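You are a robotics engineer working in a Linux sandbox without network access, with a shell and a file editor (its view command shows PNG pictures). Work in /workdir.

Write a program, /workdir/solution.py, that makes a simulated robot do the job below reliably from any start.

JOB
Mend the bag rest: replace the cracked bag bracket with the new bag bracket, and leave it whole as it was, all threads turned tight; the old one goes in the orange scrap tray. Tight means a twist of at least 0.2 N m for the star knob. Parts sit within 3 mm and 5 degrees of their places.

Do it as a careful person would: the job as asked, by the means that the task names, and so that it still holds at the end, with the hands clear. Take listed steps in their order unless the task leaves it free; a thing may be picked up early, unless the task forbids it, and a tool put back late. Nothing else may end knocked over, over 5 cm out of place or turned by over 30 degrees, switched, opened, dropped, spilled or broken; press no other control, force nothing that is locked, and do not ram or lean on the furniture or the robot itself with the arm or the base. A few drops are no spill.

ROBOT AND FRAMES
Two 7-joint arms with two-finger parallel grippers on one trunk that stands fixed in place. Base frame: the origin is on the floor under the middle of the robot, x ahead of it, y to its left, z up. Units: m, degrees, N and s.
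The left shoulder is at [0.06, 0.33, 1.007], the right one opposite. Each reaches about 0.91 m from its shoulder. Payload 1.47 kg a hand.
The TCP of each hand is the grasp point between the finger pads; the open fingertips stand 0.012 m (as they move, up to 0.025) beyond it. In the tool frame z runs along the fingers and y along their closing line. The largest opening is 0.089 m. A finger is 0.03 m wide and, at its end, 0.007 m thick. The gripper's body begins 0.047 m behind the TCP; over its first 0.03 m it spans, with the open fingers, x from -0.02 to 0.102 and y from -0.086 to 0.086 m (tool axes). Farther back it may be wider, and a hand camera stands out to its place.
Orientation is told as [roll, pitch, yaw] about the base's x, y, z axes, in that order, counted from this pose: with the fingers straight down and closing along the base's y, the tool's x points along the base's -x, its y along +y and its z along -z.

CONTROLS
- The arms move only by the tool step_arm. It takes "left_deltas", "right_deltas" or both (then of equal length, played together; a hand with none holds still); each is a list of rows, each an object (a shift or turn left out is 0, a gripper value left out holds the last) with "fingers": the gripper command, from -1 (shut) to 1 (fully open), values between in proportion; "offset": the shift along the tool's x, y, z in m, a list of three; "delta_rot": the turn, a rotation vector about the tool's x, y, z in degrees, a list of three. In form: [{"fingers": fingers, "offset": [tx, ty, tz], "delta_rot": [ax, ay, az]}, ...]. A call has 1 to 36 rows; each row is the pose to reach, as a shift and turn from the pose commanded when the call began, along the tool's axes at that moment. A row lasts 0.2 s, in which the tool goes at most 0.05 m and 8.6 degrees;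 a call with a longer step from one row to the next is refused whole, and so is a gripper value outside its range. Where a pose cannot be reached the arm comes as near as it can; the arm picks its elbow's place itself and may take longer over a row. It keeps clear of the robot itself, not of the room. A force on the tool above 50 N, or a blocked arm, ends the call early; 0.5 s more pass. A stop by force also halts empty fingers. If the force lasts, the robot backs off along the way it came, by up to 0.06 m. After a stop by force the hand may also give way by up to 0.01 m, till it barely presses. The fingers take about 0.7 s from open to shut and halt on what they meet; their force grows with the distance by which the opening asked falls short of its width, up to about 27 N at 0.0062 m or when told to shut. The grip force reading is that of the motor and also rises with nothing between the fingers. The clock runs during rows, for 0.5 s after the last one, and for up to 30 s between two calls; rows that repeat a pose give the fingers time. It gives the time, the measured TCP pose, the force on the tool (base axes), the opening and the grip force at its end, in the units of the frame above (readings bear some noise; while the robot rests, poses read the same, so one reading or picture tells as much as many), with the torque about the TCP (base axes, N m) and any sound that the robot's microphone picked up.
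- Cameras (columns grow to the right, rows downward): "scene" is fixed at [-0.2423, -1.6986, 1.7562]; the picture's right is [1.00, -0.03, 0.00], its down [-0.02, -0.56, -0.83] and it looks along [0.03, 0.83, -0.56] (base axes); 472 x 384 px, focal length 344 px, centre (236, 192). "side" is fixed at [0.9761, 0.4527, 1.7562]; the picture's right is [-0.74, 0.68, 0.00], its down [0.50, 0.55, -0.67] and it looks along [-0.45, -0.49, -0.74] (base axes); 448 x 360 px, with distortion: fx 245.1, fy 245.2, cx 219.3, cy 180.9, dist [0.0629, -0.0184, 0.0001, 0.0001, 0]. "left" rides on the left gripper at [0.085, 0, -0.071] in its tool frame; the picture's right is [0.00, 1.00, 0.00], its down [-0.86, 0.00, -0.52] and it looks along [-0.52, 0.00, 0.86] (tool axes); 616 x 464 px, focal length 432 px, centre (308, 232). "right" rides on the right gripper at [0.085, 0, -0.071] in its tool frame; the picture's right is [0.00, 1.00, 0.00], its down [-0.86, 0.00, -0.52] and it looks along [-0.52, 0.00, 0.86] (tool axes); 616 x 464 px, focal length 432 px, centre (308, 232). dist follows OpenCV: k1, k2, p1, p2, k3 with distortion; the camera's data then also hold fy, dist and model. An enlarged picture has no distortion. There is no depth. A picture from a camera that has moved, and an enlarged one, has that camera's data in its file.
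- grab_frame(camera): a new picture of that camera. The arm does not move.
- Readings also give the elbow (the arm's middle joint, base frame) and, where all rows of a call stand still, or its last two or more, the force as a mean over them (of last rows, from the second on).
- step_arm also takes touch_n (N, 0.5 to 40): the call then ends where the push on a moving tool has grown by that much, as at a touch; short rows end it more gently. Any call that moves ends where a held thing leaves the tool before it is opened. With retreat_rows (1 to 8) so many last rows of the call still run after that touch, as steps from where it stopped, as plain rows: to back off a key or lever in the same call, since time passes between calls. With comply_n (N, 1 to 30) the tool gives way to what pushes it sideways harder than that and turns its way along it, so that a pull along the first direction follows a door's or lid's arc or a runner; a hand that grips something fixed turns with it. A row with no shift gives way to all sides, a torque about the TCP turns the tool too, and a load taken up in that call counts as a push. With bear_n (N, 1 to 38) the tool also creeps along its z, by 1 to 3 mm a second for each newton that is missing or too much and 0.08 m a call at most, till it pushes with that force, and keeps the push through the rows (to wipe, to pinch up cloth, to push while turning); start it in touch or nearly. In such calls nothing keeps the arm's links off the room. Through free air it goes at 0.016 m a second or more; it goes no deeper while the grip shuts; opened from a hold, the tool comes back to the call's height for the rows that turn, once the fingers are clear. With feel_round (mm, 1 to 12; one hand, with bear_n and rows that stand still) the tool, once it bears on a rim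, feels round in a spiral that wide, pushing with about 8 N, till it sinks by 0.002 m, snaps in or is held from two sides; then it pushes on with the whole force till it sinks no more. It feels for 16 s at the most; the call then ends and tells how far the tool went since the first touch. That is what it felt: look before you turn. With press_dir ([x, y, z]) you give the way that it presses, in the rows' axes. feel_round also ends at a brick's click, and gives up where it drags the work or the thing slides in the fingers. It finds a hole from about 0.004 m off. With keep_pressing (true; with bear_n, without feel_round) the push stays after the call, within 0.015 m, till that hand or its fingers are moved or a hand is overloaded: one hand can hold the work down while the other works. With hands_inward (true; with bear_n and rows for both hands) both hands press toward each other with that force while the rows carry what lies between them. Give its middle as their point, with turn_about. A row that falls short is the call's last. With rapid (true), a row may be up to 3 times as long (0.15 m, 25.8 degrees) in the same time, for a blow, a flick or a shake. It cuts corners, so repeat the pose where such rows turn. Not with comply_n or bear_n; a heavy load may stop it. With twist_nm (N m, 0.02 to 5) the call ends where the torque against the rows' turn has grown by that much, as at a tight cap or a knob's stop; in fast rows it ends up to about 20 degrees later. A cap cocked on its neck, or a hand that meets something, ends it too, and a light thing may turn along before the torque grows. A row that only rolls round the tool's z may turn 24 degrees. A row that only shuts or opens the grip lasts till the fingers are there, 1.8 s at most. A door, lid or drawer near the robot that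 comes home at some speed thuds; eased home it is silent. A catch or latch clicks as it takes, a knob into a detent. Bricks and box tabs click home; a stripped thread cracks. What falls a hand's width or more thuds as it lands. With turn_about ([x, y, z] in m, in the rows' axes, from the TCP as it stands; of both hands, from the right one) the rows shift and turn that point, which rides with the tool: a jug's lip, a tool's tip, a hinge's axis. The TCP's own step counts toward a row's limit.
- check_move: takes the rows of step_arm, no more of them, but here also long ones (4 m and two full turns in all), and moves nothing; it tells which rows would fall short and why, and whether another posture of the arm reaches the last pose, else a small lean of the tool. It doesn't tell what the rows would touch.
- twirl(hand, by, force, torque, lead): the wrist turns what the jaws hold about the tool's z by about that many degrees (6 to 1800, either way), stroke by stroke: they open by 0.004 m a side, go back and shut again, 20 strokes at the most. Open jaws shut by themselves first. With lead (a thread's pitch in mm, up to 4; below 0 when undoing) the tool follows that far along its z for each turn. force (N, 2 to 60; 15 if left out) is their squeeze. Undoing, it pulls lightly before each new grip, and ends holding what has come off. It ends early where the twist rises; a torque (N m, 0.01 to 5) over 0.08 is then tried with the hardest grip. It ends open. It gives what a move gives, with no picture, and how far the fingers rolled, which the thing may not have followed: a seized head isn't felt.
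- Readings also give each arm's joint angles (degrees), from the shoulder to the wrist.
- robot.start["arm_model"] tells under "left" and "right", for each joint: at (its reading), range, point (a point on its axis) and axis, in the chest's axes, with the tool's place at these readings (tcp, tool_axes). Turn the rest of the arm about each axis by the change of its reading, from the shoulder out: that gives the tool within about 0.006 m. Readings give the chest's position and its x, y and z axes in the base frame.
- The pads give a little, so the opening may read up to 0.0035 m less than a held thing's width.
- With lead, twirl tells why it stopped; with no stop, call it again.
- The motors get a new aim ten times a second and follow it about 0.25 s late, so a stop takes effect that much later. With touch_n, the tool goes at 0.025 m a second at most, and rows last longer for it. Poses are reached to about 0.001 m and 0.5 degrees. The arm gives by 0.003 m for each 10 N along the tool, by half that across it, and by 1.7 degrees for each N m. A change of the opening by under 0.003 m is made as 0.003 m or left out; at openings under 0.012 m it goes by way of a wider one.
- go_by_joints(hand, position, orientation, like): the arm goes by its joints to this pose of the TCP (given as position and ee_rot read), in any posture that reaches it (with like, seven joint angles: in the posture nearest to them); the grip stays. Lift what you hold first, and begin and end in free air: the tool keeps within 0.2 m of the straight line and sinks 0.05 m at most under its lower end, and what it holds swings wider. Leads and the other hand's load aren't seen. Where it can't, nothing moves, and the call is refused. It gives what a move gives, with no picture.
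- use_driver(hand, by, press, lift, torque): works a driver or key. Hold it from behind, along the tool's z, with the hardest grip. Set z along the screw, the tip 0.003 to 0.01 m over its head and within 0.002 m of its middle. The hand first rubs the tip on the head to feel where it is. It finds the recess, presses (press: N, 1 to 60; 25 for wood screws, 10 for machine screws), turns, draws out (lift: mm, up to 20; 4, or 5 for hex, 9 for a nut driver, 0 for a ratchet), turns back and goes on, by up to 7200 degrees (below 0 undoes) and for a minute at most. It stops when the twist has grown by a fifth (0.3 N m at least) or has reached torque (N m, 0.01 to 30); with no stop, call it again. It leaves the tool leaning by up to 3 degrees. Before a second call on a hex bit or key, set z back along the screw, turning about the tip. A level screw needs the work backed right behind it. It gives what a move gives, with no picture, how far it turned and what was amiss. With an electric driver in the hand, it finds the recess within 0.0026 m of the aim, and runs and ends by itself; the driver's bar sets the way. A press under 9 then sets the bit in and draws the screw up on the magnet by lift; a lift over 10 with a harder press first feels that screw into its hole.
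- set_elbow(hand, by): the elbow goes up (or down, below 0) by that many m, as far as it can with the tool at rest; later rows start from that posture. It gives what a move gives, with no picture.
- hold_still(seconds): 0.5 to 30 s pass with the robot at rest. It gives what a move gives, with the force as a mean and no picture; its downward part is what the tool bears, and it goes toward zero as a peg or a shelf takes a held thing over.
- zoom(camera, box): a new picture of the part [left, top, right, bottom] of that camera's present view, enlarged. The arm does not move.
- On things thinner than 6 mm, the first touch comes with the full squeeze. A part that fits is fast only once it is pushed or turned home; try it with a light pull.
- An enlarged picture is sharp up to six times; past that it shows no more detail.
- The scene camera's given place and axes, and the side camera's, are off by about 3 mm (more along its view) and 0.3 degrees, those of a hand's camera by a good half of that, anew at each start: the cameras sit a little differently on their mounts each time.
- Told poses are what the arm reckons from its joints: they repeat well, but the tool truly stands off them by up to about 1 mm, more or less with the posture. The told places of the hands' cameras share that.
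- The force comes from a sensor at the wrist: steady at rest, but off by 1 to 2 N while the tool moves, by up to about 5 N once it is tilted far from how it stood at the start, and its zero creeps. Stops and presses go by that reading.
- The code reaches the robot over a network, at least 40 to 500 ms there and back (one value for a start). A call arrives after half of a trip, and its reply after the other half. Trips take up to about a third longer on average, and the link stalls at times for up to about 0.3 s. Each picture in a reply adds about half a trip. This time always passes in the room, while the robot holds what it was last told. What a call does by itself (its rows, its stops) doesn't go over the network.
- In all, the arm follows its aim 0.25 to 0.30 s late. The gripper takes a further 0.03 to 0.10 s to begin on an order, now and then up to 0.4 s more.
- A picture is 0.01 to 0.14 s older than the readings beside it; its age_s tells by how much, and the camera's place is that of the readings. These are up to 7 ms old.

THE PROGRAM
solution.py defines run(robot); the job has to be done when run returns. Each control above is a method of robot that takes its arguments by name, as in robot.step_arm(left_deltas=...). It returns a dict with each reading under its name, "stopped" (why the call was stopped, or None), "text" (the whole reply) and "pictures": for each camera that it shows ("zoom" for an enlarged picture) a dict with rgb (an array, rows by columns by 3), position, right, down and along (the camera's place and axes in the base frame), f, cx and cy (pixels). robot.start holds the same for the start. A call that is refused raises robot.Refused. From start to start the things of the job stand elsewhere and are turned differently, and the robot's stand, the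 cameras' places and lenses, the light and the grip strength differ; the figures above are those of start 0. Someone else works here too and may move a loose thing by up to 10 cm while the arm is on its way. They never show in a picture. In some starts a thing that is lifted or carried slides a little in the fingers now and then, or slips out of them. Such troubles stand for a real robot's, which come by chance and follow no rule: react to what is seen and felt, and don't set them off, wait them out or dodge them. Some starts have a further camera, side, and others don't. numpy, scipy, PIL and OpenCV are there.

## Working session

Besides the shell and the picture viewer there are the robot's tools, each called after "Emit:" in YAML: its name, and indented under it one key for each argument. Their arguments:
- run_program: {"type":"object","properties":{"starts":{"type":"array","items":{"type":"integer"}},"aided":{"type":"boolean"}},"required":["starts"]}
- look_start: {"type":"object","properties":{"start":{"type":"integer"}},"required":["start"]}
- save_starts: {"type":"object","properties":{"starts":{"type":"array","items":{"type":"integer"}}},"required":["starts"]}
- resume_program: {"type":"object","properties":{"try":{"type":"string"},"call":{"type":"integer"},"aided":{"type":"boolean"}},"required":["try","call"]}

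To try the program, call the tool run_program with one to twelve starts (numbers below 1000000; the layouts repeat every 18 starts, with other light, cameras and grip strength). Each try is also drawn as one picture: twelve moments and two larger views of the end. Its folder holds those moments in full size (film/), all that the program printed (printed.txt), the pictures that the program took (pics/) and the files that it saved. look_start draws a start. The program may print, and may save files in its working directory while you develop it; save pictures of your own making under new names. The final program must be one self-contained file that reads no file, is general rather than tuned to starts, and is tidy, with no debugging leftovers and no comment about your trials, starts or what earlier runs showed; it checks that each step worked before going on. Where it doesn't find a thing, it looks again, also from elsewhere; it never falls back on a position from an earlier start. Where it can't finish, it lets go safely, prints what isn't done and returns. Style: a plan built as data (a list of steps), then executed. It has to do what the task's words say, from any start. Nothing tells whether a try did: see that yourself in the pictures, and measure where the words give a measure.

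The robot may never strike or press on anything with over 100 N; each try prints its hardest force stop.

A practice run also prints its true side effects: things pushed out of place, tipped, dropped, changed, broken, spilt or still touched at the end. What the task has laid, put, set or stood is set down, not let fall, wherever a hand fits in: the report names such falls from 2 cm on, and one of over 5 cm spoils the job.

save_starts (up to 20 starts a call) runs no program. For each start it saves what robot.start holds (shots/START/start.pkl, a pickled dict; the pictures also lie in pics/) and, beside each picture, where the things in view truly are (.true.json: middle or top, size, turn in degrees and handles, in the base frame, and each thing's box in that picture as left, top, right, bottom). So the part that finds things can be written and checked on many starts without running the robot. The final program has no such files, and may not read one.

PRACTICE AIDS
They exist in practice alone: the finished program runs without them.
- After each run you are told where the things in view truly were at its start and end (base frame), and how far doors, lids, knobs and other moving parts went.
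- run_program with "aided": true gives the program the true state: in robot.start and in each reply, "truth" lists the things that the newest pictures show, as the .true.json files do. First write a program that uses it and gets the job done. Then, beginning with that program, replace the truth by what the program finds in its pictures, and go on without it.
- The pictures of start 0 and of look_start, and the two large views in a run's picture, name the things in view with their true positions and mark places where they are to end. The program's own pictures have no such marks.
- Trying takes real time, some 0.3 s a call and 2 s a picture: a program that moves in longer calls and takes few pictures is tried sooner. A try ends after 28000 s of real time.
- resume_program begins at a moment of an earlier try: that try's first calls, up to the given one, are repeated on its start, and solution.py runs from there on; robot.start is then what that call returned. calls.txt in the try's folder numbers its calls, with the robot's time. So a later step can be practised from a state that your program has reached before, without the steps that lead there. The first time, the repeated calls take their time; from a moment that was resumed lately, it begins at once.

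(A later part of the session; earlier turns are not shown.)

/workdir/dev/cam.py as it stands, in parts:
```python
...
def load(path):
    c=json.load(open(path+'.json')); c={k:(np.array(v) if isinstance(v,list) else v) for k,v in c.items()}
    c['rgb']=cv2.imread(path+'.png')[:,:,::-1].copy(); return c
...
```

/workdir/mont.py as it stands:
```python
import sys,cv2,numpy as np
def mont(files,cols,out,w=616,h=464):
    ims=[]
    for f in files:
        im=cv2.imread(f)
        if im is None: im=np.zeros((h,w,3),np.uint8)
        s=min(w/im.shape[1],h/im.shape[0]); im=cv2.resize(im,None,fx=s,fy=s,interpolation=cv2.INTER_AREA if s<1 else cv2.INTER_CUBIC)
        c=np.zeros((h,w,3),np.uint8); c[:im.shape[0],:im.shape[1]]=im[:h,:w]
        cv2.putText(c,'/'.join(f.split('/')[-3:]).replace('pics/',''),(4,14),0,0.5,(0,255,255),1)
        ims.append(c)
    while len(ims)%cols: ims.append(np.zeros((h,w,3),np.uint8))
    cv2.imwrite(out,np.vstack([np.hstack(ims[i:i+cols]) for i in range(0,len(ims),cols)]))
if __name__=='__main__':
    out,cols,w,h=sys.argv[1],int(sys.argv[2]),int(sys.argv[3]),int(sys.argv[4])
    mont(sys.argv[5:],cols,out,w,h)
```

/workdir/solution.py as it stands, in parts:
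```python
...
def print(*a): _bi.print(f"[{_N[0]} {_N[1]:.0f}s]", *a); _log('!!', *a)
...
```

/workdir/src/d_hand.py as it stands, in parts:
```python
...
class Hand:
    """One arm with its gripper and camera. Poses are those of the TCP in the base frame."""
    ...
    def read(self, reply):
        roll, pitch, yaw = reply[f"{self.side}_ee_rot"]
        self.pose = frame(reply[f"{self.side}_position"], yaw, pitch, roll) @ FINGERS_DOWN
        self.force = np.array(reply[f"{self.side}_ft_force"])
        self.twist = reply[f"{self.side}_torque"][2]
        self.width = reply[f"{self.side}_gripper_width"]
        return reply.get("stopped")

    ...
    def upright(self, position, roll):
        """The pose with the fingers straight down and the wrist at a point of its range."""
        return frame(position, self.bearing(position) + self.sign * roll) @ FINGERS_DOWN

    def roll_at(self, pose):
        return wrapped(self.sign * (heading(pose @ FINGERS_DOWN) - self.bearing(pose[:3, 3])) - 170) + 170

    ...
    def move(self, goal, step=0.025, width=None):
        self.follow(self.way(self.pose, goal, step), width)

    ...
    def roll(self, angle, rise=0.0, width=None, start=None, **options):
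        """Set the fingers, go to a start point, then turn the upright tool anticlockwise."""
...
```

View /workdir/runs/013_start0/film.png

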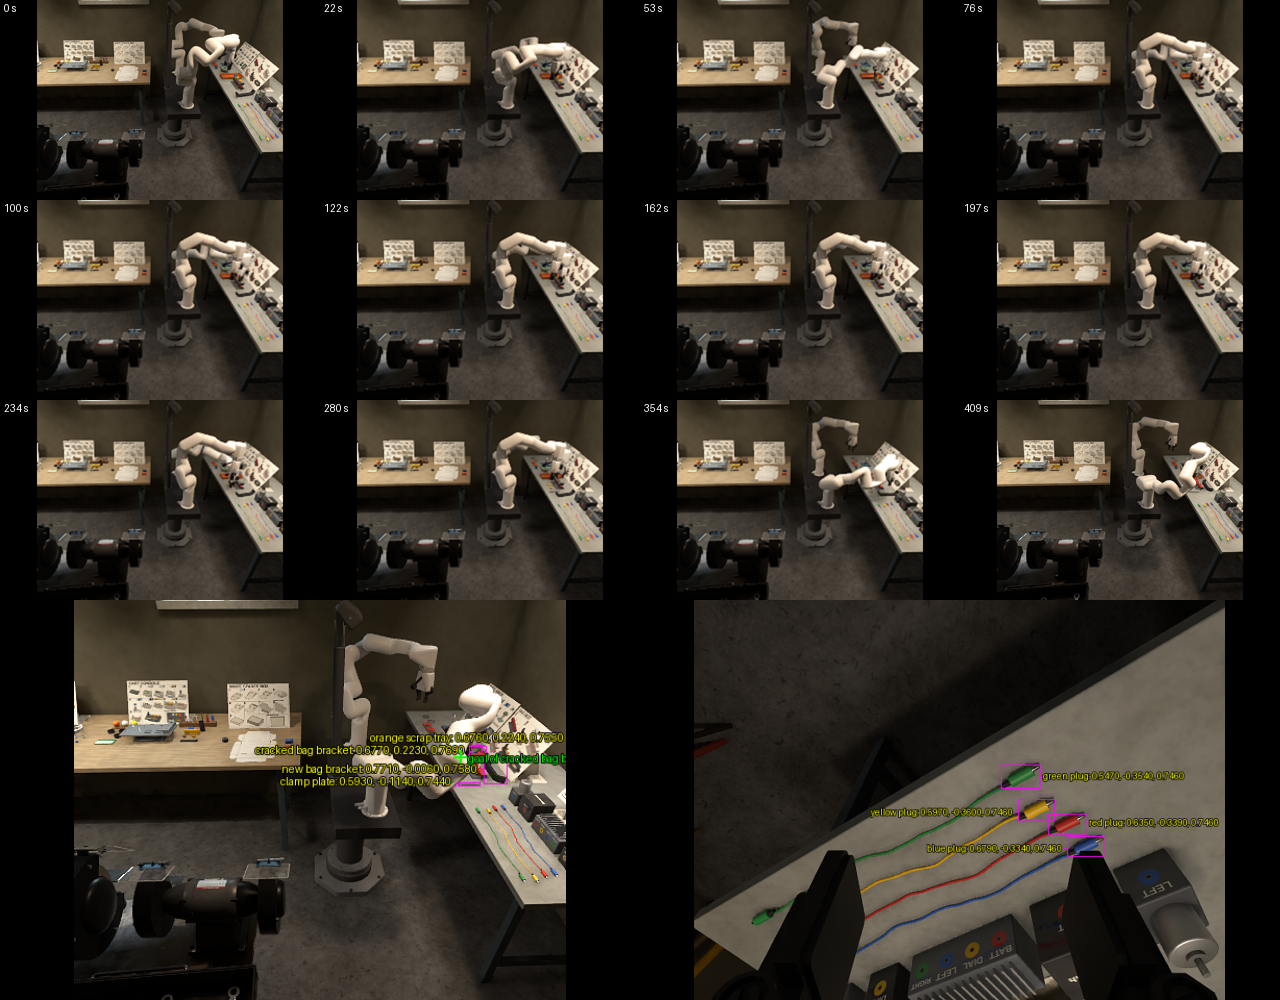

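```bash
cd /workdir && cat > /tmp/exp.py <<'E'

def run(robot):
    class P:
        start=robot.start; Refused=robot.Refused
        def __getattr__(s,n):
            def f(**k):
                r=getattr(robot,n)(**k); s.r=r; return r
            return f
    R=P(); R.r=robot.start
    for side in ('right','left'):
        h=Hand(R,side)
        def show(w):
            r=R.r; e=np.array(r[side+'_elbow'])
            ex=[l for l in r['text'].split('\n') if not l.startswith(('left_', 'right_', 'chest', 't:', 'truth', 'stopped', 'right joints', 'left joints'))]
            print(side[0],w,f"t{r['t']:.0f}",np.round(h.pose[:3,3],4),f'roll{h.roll_at(h.pose):.0f}',np.round(r[side+'_joint angles']).astype(int),e.round(3),' '.join(ex)[:150] if w!='start' else '')
        def up(by=0.3):
            h.read(R.set_elbow(hand=side,by=by)); show('elbow')
        show('start')
        y=-0.125 if side=='right' else 0.025; x=0.71 if side=='right' else 0.68
        try:
            h.move(h.upright((0.545,y+h.sign*0.1,1.11),10)); show('look')
            h.move(h.upright((x,y,0.89),45)); show('over')
            for k in range(3): h.roll(90*h.sign); show('roll')
            h.roll(22*h.sign); show('roll')
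            h.roll(-310*h.sign); show('back')
            h.roll(310*h.sign); show('roll')
            h.move(h.upright((0.42,h.sign*0.35,1.05),30)); show('home')
            h.move(h.upright((x,y,0.89),45)); show('over')
            up()
            h.roll(292*h.sign); show('roll')
            h.roll(-310*h.sign); show('back')
            h.roll(310*h.sign); show('roll')
            h.move(h.upright((0.42,h.sign*0.35,1.05),30)); show('home')
            up()
            h.move(h.upright((x,y,0.89),180)); show('over')
            h.move(h.upright((0.42,h.sign*0.35,1.05),180)); show('home')
            h.move(h.upright((x,y,0.89),180)); show('over')
            h.move(h.upright((0.42,h.sign*0.35,1.05),180)); show('home')
        except Exception as e: show(str(e))
E
cat src/a_head.py src/b_parts.py src/c_vision.py src/d_hand.py /tmp/exp.py > solution.py
```

```text
(no output)
```

Emit:
run_program:
  starts: [1]
  aided: true

```text
start 1: the program ran to its end; ended at 151 s after 44 calls; force stops 0; side effects: none; picture: runs/014_start1/film.png
truly, at the start (base frame, m): new bag bracket middle [0.705, -0.345, 0.765], turned 168.0 degrees; clamp plate middle [0.73, -0.125, 0.802], turned -90.0 degrees; star knob middle [0.73, -0.091, 0.815], turned -90.0 degrees; star knob middle [0.73, -0.159, 0.815], turned -90.0 degrees; cracked bag bracket middle [0.73, -0.125, 0.807], turned -90.0 degrees; scrap top [0.71, 0.066, 0.744], turned -8.0 degrees; green plug middle [0.597, -0.504, 0.746], turned 0.0 degrees; yellow plug middle [0.646, -0.511, 0.746], turned 180.0 degrees; red plug middle [0.685, -0.489, 0.746], turned 0.0 degrees; blue plug middle [0.729, -0.484, 0.746], turned 0.0 degrees
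truly, at the end (base frame, m): new bag bracket middle [0.705, -0.345, 0.765], turned 168.0 degrees; clamp plate middle [0.73, -0.125, 0.802], turned -90.0 degrees; star knob middle [0.73, -0.091, 0.815], turned -90.0 degrees; star knob middle [0.73, -0.159, 0.815], turned -90.0 degrees; cracked bag bracket middle [0.73, -0.125, 0.807], turned -90.0 degrees; scrap top [0.71, 0.066, 0.744], turned -8.0 degrees; reducing bush middle [0.62, 0.325, 0.749], turned -90.0 degrees; paper blotter middle [0.635, 0.41, 0.758], turned -90.0 degrees; blotter rest middle [0.635, 0.455, 0.751], turned -90.0 degrees; green grinding wheel middle [0.7, 0.235, 0.78], turned -90.0 degrees; brass hand nut middle [0.695, 0.338, 0.748], turned -90.0 degrees; round wooden prop middle [0.7, 0.235, 0.755], turned -90.0 degrees
[ 27  50 -18  58  15  74  -6] [ 0.296 -0.228  1.157] 
r home t66 [ 0.4208 -0.3506  1.0504] roll180 [ 32 -27 -28 126 -13  79  12] [-0.004 -0.398  1.29 ] 
r over t70 [ 0.7111 -0.1249  0.8919] roll180 [ 28  51 -20  57  16  75  -7] [ 0.296 -0.225  1.155] 
r home t74 [ 0.4198 -0.35    1.0499] roll180 [ 33 -27 -29 126 -13  79  12] [-0.005 -0.402  1.289] 
l start t74 [0.3849 0.0722 1.1172] roll38 [  37  -12    1  104    0   87 -142] [0.054 0.334 1.305] 
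l look t77 [0.5453 0.1256 1.1097] roll10 [  29   11   -7   80    1   89 -171] [0.157 0.284 1.285] 
l over t81 [0.6801 0.0249 0.8922] roll45 [  30   52   -9   52    7   76 -138] [0.291 0.203 1.145] 
l roll t82 [0.6802 0.0243 0.8907] roll135 [ 36  54 -21  51  17  77 -51] [0.286 0.189 1.14 ] 
l roll t85 [0.6797 0.0235 0.8909] roll225 [ 42  57 -34  50  28  80  34] [0.28  0.174 1.132] 
l roll t86 [0.6798 0.0239 0.891 ] roll315 [ 46  60 -46  50  39  82 121] [0.276 0.161 1.122] 
l roll t87 [0.68   0.0243 0.8912] roll337 [ 46  61 -48  49  41  83 143] [0.276 0.16  1.121] 
l back t91 [0.68   0.024  0.8912] roll27 [  28   52   -4   52    4   76 -154] [0.294 0.208 1.145] 
l roll t94 [0.6802 0.0242 0.8903] roll337 [ 47  61 -49  50  42  83 142] [0.275 0.158 1.12 ] 
l home t104 [0.4199 0.3491 1.0505] roll30 [  62  -40  -48  124  -29   86 -122] [0.019 0.491 1.254] 
l over t108 [0.681  0.0266 0.8887] roll45 [  45   60  -44   49   37   83 -148] [0.279 0.164 1.121] 
l elbow t110 [0.6804 0.0262 0.8884] roll45 [  38   55  -26   50   21   78 -143] [0.285 0.183 1.136] left hand out of reach, approached as far as the arm can: row 1
l roll t113 [0.68   0.0265 0.8883] roll337 [ 50  65 -61  48  52  87 140] [0.274 0.149 1.107] 
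l back t117 [0.6803 0.0259 0.8885] roll27 [  36   54  -21   51   17   77 -160] [0.286 0.189 1.14 ] 
l roll t120 [0.6797 0.0256 0.8879] roll337 [ 50  65 -61  49  52  87 140] [0.273 0.148 1.107] 
l home t130 [0.4204 0.3503 1.0509] roll30 [  75  -50  -52  123  -37   92 -114] [0.046 0.537 1.22 ] 
l elbow t132 [0.4202 0.3492 1.0509] roll30 [  15  -24  -14  126   -6   78 -144] [-0.007  0.361  1.295] left hand out of reach, approached as far as the arm can: row 1
l over t136 [0.6791 0.0261 0.8881] roll180 [29 52 -6 52  5 76 -2] [0.293 0.206 1.144] 
l home t141 [0.4195 0.3505 1.0494] roll180 [ 18 -24 -17 126  -7  78   7] [-0.007  0.368  1.294] 
l over t146 [0.6806 0.0239 0.8921] roll180 [29 52 -6 52  5 76 -2] [0.293 0.207 1.145] 
l home t151 [0.4202 0.3499 1.0514] roll180 [ 20 -25 -19 126  -8  78   8] [-0.007  0.373  1.294]
```

```bash
cd /workdir && head -24 runs/014_start1/printed.txt
```

```text
r start t0 [ 0.4678 -0.2479  1.0186] roll11 [  92  -36  -64  119  -33   80 -141] [ 0.111 -0.483  1.257] 
r look t2 [ 0.5451 -0.2248  1.1099] roll10 [ 122  -26  -90   87  -26   93 -151] [ 0.174 -0.411  1.27 ] 
r over t5 [ 0.7103 -0.1243  0.8896] roll45 [ 173  -60 -126   54  -46   83 -118] [ 0.333 -0.32   1.125] 
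r roll t7 [ 0.7095 -0.1242  0.8903] roll135 [ 176  -56 -136   56  -36   80  -30] [ 0.326 -0.311  1.139] 
r roll t8 [ 0.7099 -0.125   0.8907] roll225 [ 175  -57 -134   56  -38   80   60] [ 0.328 -0.314  1.136] 
r roll t10 [ 0.7097 -0.1242  0.8899] roll315 [ 175  -57 -134   56  -38   80  150] [ 0.327 -0.314  1.137] 
r roll t11 [ 0.7101 -0.1247  0.8903] roll337 [ 176  -56 -136   56  -36   80  172] [ 0.326 -0.31   1.139] 
r back t14 [ 0.7096 -0.1239  0.8903] roll26 [ 168  -71 -101   54  -68   92 -131] [ 0.345 -0.34   1.094] 
r roll t18 [ 0.71   -0.1248  0.8905] roll337 [ 175  -58 -131   55  -40   81  172] [ 0.329 -0.315  1.133] 
r home t28 [ 0.4202 -0.3496  1.0507] roll30 [ 99 -77 -50 119 -56 116 -95] [ 0.144 -0.597  1.108] 
r over t33 [ 0.71   -0.126   0.8889] roll45 [ 168  -76  -91   53  -79   98 -111] [ 0.35  -0.34   1.075] 
r elbow t34 [ 0.7099 -0.1264  0.8887] roll45 [ 174  -59 -129   55  -42   82 -118] [ 0.331 -0.318  1.13 ] right hand out of reach, approached as far as the arm can: row 1
r roll t38 [ 0.7097 -0.1252  0.8883] roll337 [ 175  -57 -134   56  -37   80  172] [ 0.328 -0.314  1.136] 
r back t42 [ 0.7095 -0.126   0.888 ] roll27 [ 168  -70 -102   54  -67   92 -131] [ 0.345 -0.339  1.094] 
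r roll t45 [ 0.7098 -0.1257  0.888 ] roll337 [ 175  -57 -134   56  -38   80  173] [ 0.328 -0.314  1.135] 
r home t55 [ 0.4203 -0.3502  1.05  ] roll29 [ 99 -76 -50 119 -55 116 -96] [ 0.143 -0.597  1.109] 
r elbow t57 [ 0.4202 -0.3498  1.0497] roll30 [  25  -25  -23  125  -10   78 -141] [-0.004 -0.382  1.293] right hand out of reach, approached as far as the arm can: row 1
r over t62 [ 0.7113 -0.1263  0.8919] roll180 [ 27  50 -18  58  15  74  -6] [ 0.296 -0.228  1.157] 
r home t66 [ 0.4208 -0.3506  1.0504] roll180 [ 32 -27 -28 126 -13  79  12] [-0.004 -0.398  1.29 ] 
r over t70 [ 0.7111 -0.1249  0.8919] roll180 [ 28  51 -20  57  16  75  -7] [ 0.296 -0.225  1.155] 
r home t74 [ 0.4198 -0.35    1.0499] roll180 [ 33 -27 -29 126 -13  79  12] [-0.005 -0.402  1.289] 
l start t74 [0.3849 0.0722 1.1172] roll38 [  37  -12    1  104    0   87 -142] [0.054 0.334 1.305] 
l look t77 [0.5453 0.1256 1.1097] roll10 [  29   11   -7   80    1   89 -171] [0.157 0.284 1.285] 
l over t81 [0.6801 0.0249 0.8922] roll45 [  30   52   -9   52    7   76 -138] [0.291 0.203 1.145] 
```

```bash
cd /workdir && sed -n 50,110p runs/013_start0/debug.txt | cut -c1-190
```

```text
[24 51s]    truth new(0.675,-0.178,0.740 y13 t0) plate(0.680,0.025,0.798 y-90 t0) knob(0.680,0.059,0.806 y-90 t0) knob(0.680,-0.009,0.806 y-90 t0) old(0.680,0.025,0.782 y-90 t0) tray(0.676,0
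[24 51s]    fit KNOB (0.6787,0.0599,0.8047 y0.0 t0.0) m0.86 s1.00 d [-0.4  0.   0. ] [0. 0. 0.]
[24 51s]    fit KNOB (0.6786,-0.0095,0.8047 y0.0 t0.0) m0.85 s1.00 d [-0.2 -0.1  0. ] [0. 0. 0.]
[25 53s]      . r step 4  [0.6654, 0.0165, 0.8872] [-0.1, -0.2, 74.5] F [-0.3, -0.4, 0.1] Tz 0.0 w 0.0889 j7 117.7  
[26 53s]    truth new(0.675,-0.178,0.740 y13 t0) plate(0.680,0.025,0.798 y-90 t0) knob(0.680,0.059,0.806 y-90 t0) knob(0.680,-0.009,0.806 y-90 t0) old(0.680,0.025,0.782 y-90 t0) tray(0.676,0
[26 53s]    fit KNOB (0.6805,0.0630,0.8047 y0.0 t0.0) m0.86 s1.00 d [ 0.1 -0.1  0. ] [0. 0. 0.]
[26 53s]    fit KNOB (0.6804,-0.0066,0.8047 y0.0 t0.0) m0.82 s1.00 d [-0.1 -0.2  0. ] [0. 0. 0.]
[26 53s]  < calibrate right _ 0.0007 -> None
[26 53s]      rest (0.6807,0.0257,0.7390 y90.0 t0.0) cam [-0.99 -1.4   2.07  0.06 -0.06 -0.02] 8
[26 53s]    fit BRACKET (0.6718,-0.1797,0.7387 y12.3 t0.0) m0.74 s0.21 d [-5.1 -4.7  0. ] [ 0.   0.  -0.1]
[26 53s]    fit BRACKET (0.6771,-0.1763,0.7387 y12.9 t0.0) m0.65 s1.00 d [ 0.8 -2.5  0. ] [0.  0.  0.5]
[26 53s]    fit TRAY (0.6760,0.2233,0.7387 y2.5 t0.0) m0.67 s1.00 d [1.8 0.7 0. ] [ 0.  0. -0.]
[26 53s]    fit TRAY (0.6770,0.2292,0.7387 y3.0 t0.0) m0.51 s0.24 d [3.  6.6 0. ] [0.  0.  0.5]
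[26 53s]  < map_bench -> None
[26 53s] == unscrew the first knob
[27 60s]      . r step 26  [0.5028, -0.2291, 0.9962] [-0.1, -0.1, -117.0] F [-0.5, -0.2, -0.2] Tz 0.0 w 0.0889 j7 -62.9  
[28 63s]      . r step 14  [0.4205, -0.3495, 1.0505] [-0.2, 0.0, -33.2] F [-0.2, -0.2, -0.2] Tz 0.01 w 0.0889 j7 -163.7  
[29 70s]      . l step 24  [0.6778, -0.011, 0.8587] [0.0, 0.2, -2.1] F [0.4, 0.0, -0.1] Tz 0.0 w 0.046 j7 -164.2  
[30 70s]      . l step 1  [0.6794, -0.0099, 0.8528] [0.0, 0.2, -1.6] F [0.0, 0.2, 0.2] Tz 0.0 w 0.046 j7 -163.9  
[31 72s]      . l step 5 {'touch_n': 4} [0.6795, -0.0104, 0.8353] [0.0, -0.2, -1.6] F [0.4, 0.3, 0.0] Tz 0.01 w 0.046 j7 -164.5  
[32 76s]      . l step 14  [0.6798, -0.0092, 0.8359] [0.3, 0.2, -51.8] F [0.2, 2.5, -0.3] Tz 0.01 w 0.0255 j7 139.6  
[33 80s]      . l step 15  [0.6792, -0.0117, 0.8361] [0.1, -0.3, -1.9] F [0.4, -0.2, -0.2] Tz 0.0 w 0.0356 j7 -164.6  
[34 84s]      . l step 14  [0.6795, -0.0091, 0.8372] [0.2, 0.3, -51.5] F [0.5, 4.2, 0.1] Tz -0.03 w 0.0253 j7 140.0  
[35 88s]      . l step 15  [0.6791, -0.0121, 0.8373] [0.0, -0.4, -2.3] F [0.3, -0.4, -0.5] Tz 0.01 w 0.0363 j7 -165.8  
[36 92s]      . l step 14  [0.6798, -0.0095, 0.8379] [0.2, 0.3, -51.4] F [1.6, 4.7, 1.0] Tz -0.02 w 0.0253 j7 140.8  
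[37 96s]      . l step 15  [0.6789, -0.0134, 0.838] [-0.1, -0.2, -2.4] F [0.5, -0.8, -0.4] Tz 0.01 w 0.0363 j7 -164.5  
[38 100s]      . l step 14  [0.6798, -0.0092, 0.8383] [0.3, 0.4, -52.0] F [0.3, 4.8, 0.0] Tz -0.02 w 0.0255 j7 140.3  
[39 104s]      . l step 15  [0.6777, -0.0137, 0.8384] [0.1, -0.4, -2.3] F [0.4, 0.0, -0.2] Tz 0.0 w 0.0356 j7 -163.3  
[40 108s]      . l step 14  [0.6797, -0.0097, 0.8399] [0.5, 0.3, -51.7] F [1.0, 4.8, 0.5] Tz -0.03 w 0.0255 j7 141.1  
[41 112s]      . l step 15  [0.6786, -0.0144, 0.8393] [0.1, -0.3, -2.0] F [0.2, -0.3, 0.4] Tz 0.0 w 0.0356 j7 -163.0  
[42 115s]      . l step 14  [0.6795, -0.0093, 0.8397] [0.4, 0.1, -51.9] F [0.3, 5.7, 1.7] Tz -0.02 w 0.0255 j7 140.4  
[43 117s]      . l step 4 {'touch_n': 5} [0.6796, -0.0093, 0.8397] [0.3, 0.1, -51.8] F [1.2, 0.5, 0.1] Tz -0.01 w 0.0255 j7 140.5 STOP stopped in row 4 (left hand): the force on the tool cha
[44 118s]      . l step 1  [0.6796, -0.0093, 0.8397] [0.3, 0.1, -51.8] F [1.0, 0.4, -0.1] Tz 0.0 w 0.0255 j7 140.5  
[44 118s]  < comes_free left -> False
[45 122s]      . l step 15  [0.6794, -0.0104, 0.8397] [0.5, -0.3, -2.1] F [0.1, 0.0, -0.1] Tz 0.0 w 0.0356 j7 -161.9  
[46 125s]      . l step 14  [0.6796, -0.0092, 0.8414] [0.4, 0.3, -51.4] F [0.2, 2.5, 0.2] Tz -0.02 w 0.0255 j7 141.6  
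[47 127s]      . l step 4 {'touch_n': 5} [0.6797, -0.0092, 0.8414] [0.3, 0.3, -51.6] F [1.2, 1.6, -1.1] Tz 0.03 w 0.0255 j7 141.3 STOP stopped in row 4 (left hand): the force on the tool cha
[48 128s]      . l step 1  [0.6797, -0.0092, 0.8414] [0.3, 0.3, -51.7] F [0.7, 2.9, -0.1] Tz -0.01 w 0.0255 j7 141.3  
[48 128s]  < comes_free left -> False
[49 132s]      . l step 15  [0.6787, -0.0121, 0.841] [0.5, -0.5, -1.9] F [0.5, 0.1, -0.3] Tz 0.0 w 0.0356 j7 -160.3  
[50 135s]      . l step 14  [0.6792, -0.0097, 0.8416] [0.9, 0.4, -51.5] F [0.1, 3.4, 0.3] Tz 0.01 w 0.0249 j7 141.9  
[51 137s]      . l step 4 {'touch_n': 5} [0.6792, -0.0098, 0.8456] [0.6, 0.2, -51.5] F [0.8, 2.4, -1.2] Tz 0.0 w 0.0249 j7 142.0  
[51 137s]  < comes_free left -> True
[52 138s]      . l step 2 {'touch_n': 12} [0.6786, -0.0111, 0.8573] [0.4, 0.0, -51.7] F [0.2, -0.3, 0.1] Tz 0.0 w 0.0249 j7 142.2  
[52 138s]  < unscrew first knob -> None
[53 140s]      . l step 10  [0.5822, 0.0265, 0.7881] [0.4, 0.1, -59.9] F [0.3, 0.2, 0.0] Tz 0.0 w 0.0249 j7 119.6  
[53 140s]  < carry left bench -> (0.5821,0.0263,0.7387 y-60.0 t0.0)
[54 143s]      . l step 13 {'touch_n': 3} [0.5825, 0.0267, 0.7697] [0.0, 0.4, -59.9] F [0.4, 0.2, 0.3] Tz 0.0 w 0.0249 j7 119.3 STOP stopped in row 12 (left hand): the force on the tool chan
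[55 144s]      . r hold 0 {'seconds': 0.5} [0.4202, -0.3495, 1.0507] [-0.2, 0.0, -33.2] F [-0.5, -0.1, -0.2] Tz 0.0 w 0.0889 j7 -163.8  
[55 144s]  < lower left (0.5821,0.0263,0.7387 y-60.0 t0.0) -> 0.0006
[56 146s]      . l step 1  [0.5824, 0.0265, 0.7697] [-0.2, -0.1, -59.9] F [0.3, -0.1, 0.2] Tz 0.0 w 0.0361 j7 118.9  
[57 147s]      . l step 4  [0.5827, 0.0267, 0.8348] [-0.2, -0.1, -59.9] F [0.4, 0.1, -0.1] Tz 0.0 w 0.0361 j7 121.2  
[58 147s]    truth new(0.675,-0.178,0.740 y13 t0) plate(0.680,0.025,0.798 y-90 t0) knob(0.680,0.059,0.806 y-90 t0) knob(0.583,0.026,0.740 y-164 t0) old(0.680,0.025,0.782 y-90 t0) tray(0.676,
[58 147s]    fit KNOB (0.5824,0.0249,0.7387 y0.0 t0.0) m0.83 s1.00 d [-0.2  0.1  0. ] [0. 0. 0.]
[58 147s]  < sight first knob _ -> (0.5824,0.0249,0.7387 y0.0 t0.0)
[58 147s]  < set_down left -> None
[58 147s] == unscrew the second knob
[59 153s]      . l step 26  [0.6378, 0.0433, 0.8631] [-0.3, -0.3, 130.3] F [0.3, 0.4, 0.1] Tz 0.0 w 0.046 j7 -37.9  
[60 158s]      . l step 20  [0.6801, 0.0582, 0.8595] [-0.2, 0.1, 3.5] F [0.5, 0.2, 0.3] Tz 0.01 w 0.046 j7 -158.0  
[61 159s]      . l step 1  [0.6792, 0.0586, 0.8528] [-0.2, 0.1, 3.0] F [0.3, 0.0, -0.4] Tz 0.0 w 0.046 j7 -158.5  
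[62 160s]      . l step 1  [0.6803, 0.0573, 0.8529] [0.3, 0.0, 3.6] F [0.6, 0.0, 0.0] Tz 0.0 w 0.046 j7 -157.6  
```

```bash
cd /workdir && ls runs/013_start0/pics | grep png | tr '\n' ' '; ls runs/013_start6/pics | grep png | tr '\n' ' '; grep -n "fit BRACKET" runs/013_start0/debug.txt | cut -c1-140
```

```text
000_left.png 000_right.png 000_scene.png 000_side.png 002_left.png 005_right.png 009_left.png 012_left.png 014_left.png 016_left.png 026_right.png 028_right.png 030_right.png 033_right.png 076_left.png 120_left.png 136_left.png 142_left.png 153_left.png 154_left.png 161_left.png 164_right.png 179_right.png 197_right.png 200_right.png 000_left.png 000_right.png 000_scene.png 000_side.png 002_left.png 005_right.png 009_right.png 011_right.png 013_right.png 016_right.png 026_left.png 028_left.png 030_left.png 033_left.png 083_right.png 121_right.png 134_right.png 140_right.png 151_left.png 152_left.png 154_left.png 157_left.png 160_left.png 162_left.png 164_left.png 167_left.png 178_left.png 180_left.png 183_left.png 186_left.png 199_left.png 200_left.png 59:[26 53s]    fit BRACKET (0.6718,-0.1797,0.7387 y12.3 t0.0) m0.74 s0.21 d [-5.1 -4.7  0. ] [ 0.   0.  -0.1]
60:[26 53s]    fit BRACKET (0.6771,-0.1763,0.7387 y12.9 t0.0) m0.65 s1.00 d [ 0.8 -2.5  0. ] [0.  0.  0.5]
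198:[124 292s]    fit BRACKET (0.6742,0.2235,0.7849 y-177.9 t0.1) m0.74 s0.46 d [ 2.2  0.3 -0.5] [-0.  -0.2 -0. ]
199:[124 292s]    fit BRACKET (0.6742,0.2235,0.7849 y-177.9 t0.1) m0.74 s0.46 d [ 2.2  0.2 -0.5] [-0.  -0.2 -0. ]
210:[131 302s]    fit BRACKET (0.6764,0.2226,0.7427 y-177.2 t0.0) m0.58 s0.81 d [-0.7  0.8  0. ] [0.  0.  0.3]
216:[134 314s]    fit BRACKET (0.6750,-0.1772,0.7387 y12.8 t0.0) m0.64 s0.82 d [-2.2 -0.4  0. ] [ 0.   0.  -0.1]
235:[147 335s]    fit BRACKET (0.7018,-0.1722,0.7586 y-179.8 t0.3) m0.65 s0.43 d [-0.3 -1.   0. ] [ 0.  -0.1 -0. ]
236:[147 335s]    fit BRACKET (0.7012,-0.1724,0.7648 y-179.6 t6.6) m0.69 s0.26 d [ 0.4 -0.8  6.3] [-0.  -6.4  0.2]
269:[164 360s]    fit BRACKET (0.6669,-0.1734,0.7387 y-179.2 t0.0) m0.31 s1.00 d [-8.4 -5.2  0. ] [  0.    0.  -12.2]
276:[167 369s]    fit BRACKET (0.7045,-0.1739,0.7387 y0.2 t0.0) m0.57 s0.81 d [-0.7 -0.4  0. ] [0.  0.  0.1]
```

```bash
cd /workdir && python mont.py /tmp/m.png 3 616 464 runs/013_start0/pics/{005_right,142_left,153_left,161_left,164_right,179_right}.png
```

```text
(no output)
```

View /tmp/m.png

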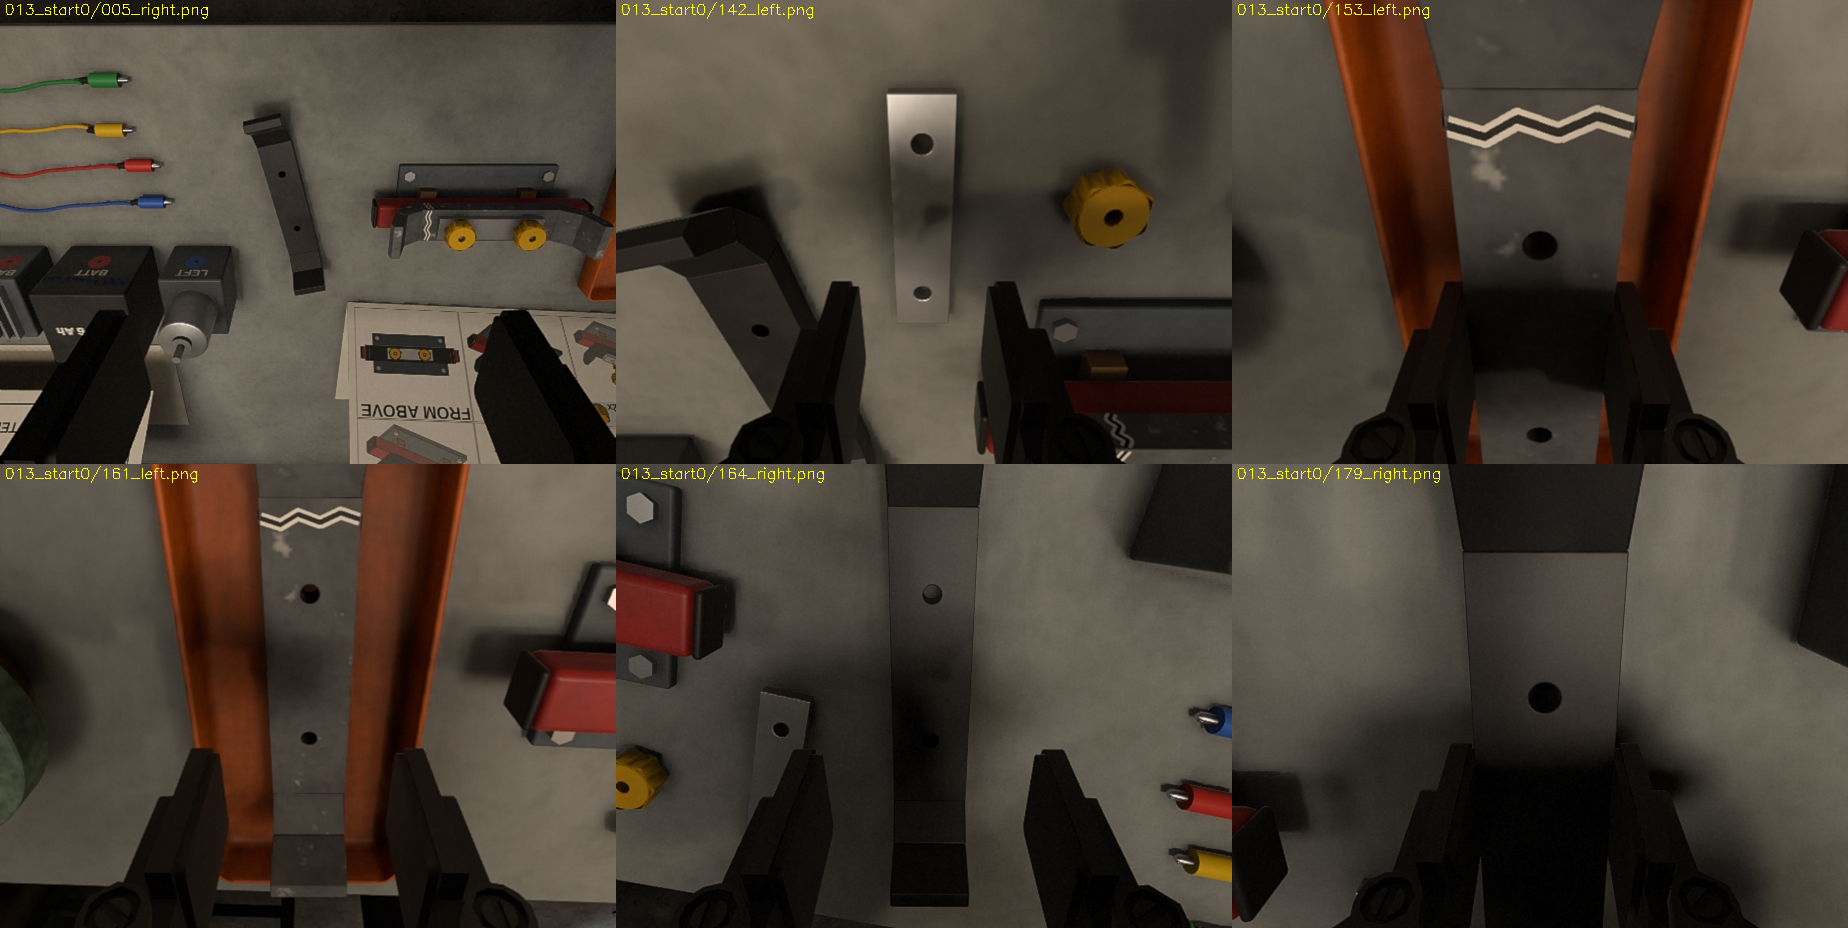

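```bash
cd /workdir && sed -n 226,240p runs/013_start0/debug.txt | cut -c1-260; python - <<'E'
import pickle
M,F=pickle.load(open('/workdir/runs/013_start0/meta.pkl','rb'))
m=[m for m in M if m['n']==147][0]
print([t for t in m['truth'] if 'new' in t['name']])
E
```

```text
[142 325s]  < pick_up new bracket studs -> right
[143 329s]      . r step 16  [0.6801, 0.012, 0.8709] [0.1, 10.1, -94.6] F [0.0, -0.2, -1.0] Tz 0.02 w 0.0361 j7 -35.2  right hand out of reach, approached as far as the arm can: row 14 (row 14: joint 1 at its end (1 is at the shoulder); short by 0.014 m and 5.
[143 329s] !! Trouble (fit the new bracket): the right hand did not arrive (out of reach)
[143 329s] == let go safely
[144 330s]      . r hold 0 {'seconds': 0.5} [0.6801, 0.0121, 0.8713] [0.1, 10.2, -94.7] F [-0.3, 0.0, -1.1] Tz -0.01 w 0.0361 j7 -35.1  
[145 331s]      . r hold 0 {'seconds': 0.5} [0.6801, 0.012, 0.8712] [0.1, 10.2, -94.7] F [-0.2, 0.0, -1.0] Tz 0.0 w 0.0361 j7 -35.1  
[146 335s]      . r step 16  [0.7015, -0.1733, 0.7903] [-0.2, 9.8, -179.7] F [-0.3, 0.6, -1.3] Tz -0.02 w 0.0361 j7 50.0  
[146 335s]  < carry right bench -> (0.7021,-0.1737,0.7387 y180.0 t0.0)
[147 335s]    truth new(0.701,-0.173,0.760 y0 t0) plate(0.593,-0.114,0.740 y180 t0) knob(0.583,-0.044,0.740 y-177 t0) knob(0.583,0.026,0.740 y-164 t0) old(0.677,0.223,0.744 y3 t0) tray(0.676,0.224,0.740 y3 t0)
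[147 335s]    fit BRACKET (0.7018,-0.1722,0.7586 y-179.8 t0.3) m0.65 s0.43 d [-0.3 -1.   0. ] [ 0.  -0.1 -0. ]
[147 335s]    fit BRACKET (0.7012,-0.1724,0.7648 y-179.6 t6.6) m0.69 s0.26 d [ 0.4 -0.8  6.3] [-0.  -6.4  0.2]
[147 335s]  < check_grip right -> True
[148 336s]      . r step 1  [0.6998, -0.1742, 0.7797] [0.0, 16.5, 179.6] F [-0.7, 0.8, -1.2] Tz -0.04 w 0.0361 j7 56.9  
[149 337s]      . r step 12 {'touch_n': 3} [0.6999, -0.1749, 0.7777] [-0.1, 16.3, 179.5] F [-0.4, 0.5, -0.3] Tz -0.02 w 0.0361 j7 56.8 STOP stopped in row 3 (right hand): the force on the tool changed by as much as was asked; the commanded pose now l 
[150 338s]      . r hold 0 {'seconds': 0.5} [0.6998, -0.1749, 0.7777] [-0.1, 16.3, 179.6] F [-0.4, 0.4, -0.3] Tz -0.02 w 0.0361 j7 56.8  
[{'name': 'new bag bracket', 'centre': [0.701, -0.173, 0.785], 'size': [0.208, 0.036, 0.05], 'yaw': 0.0, 'tilt': 0, 'foot_top_z': [0.759, 0.81]}]
```

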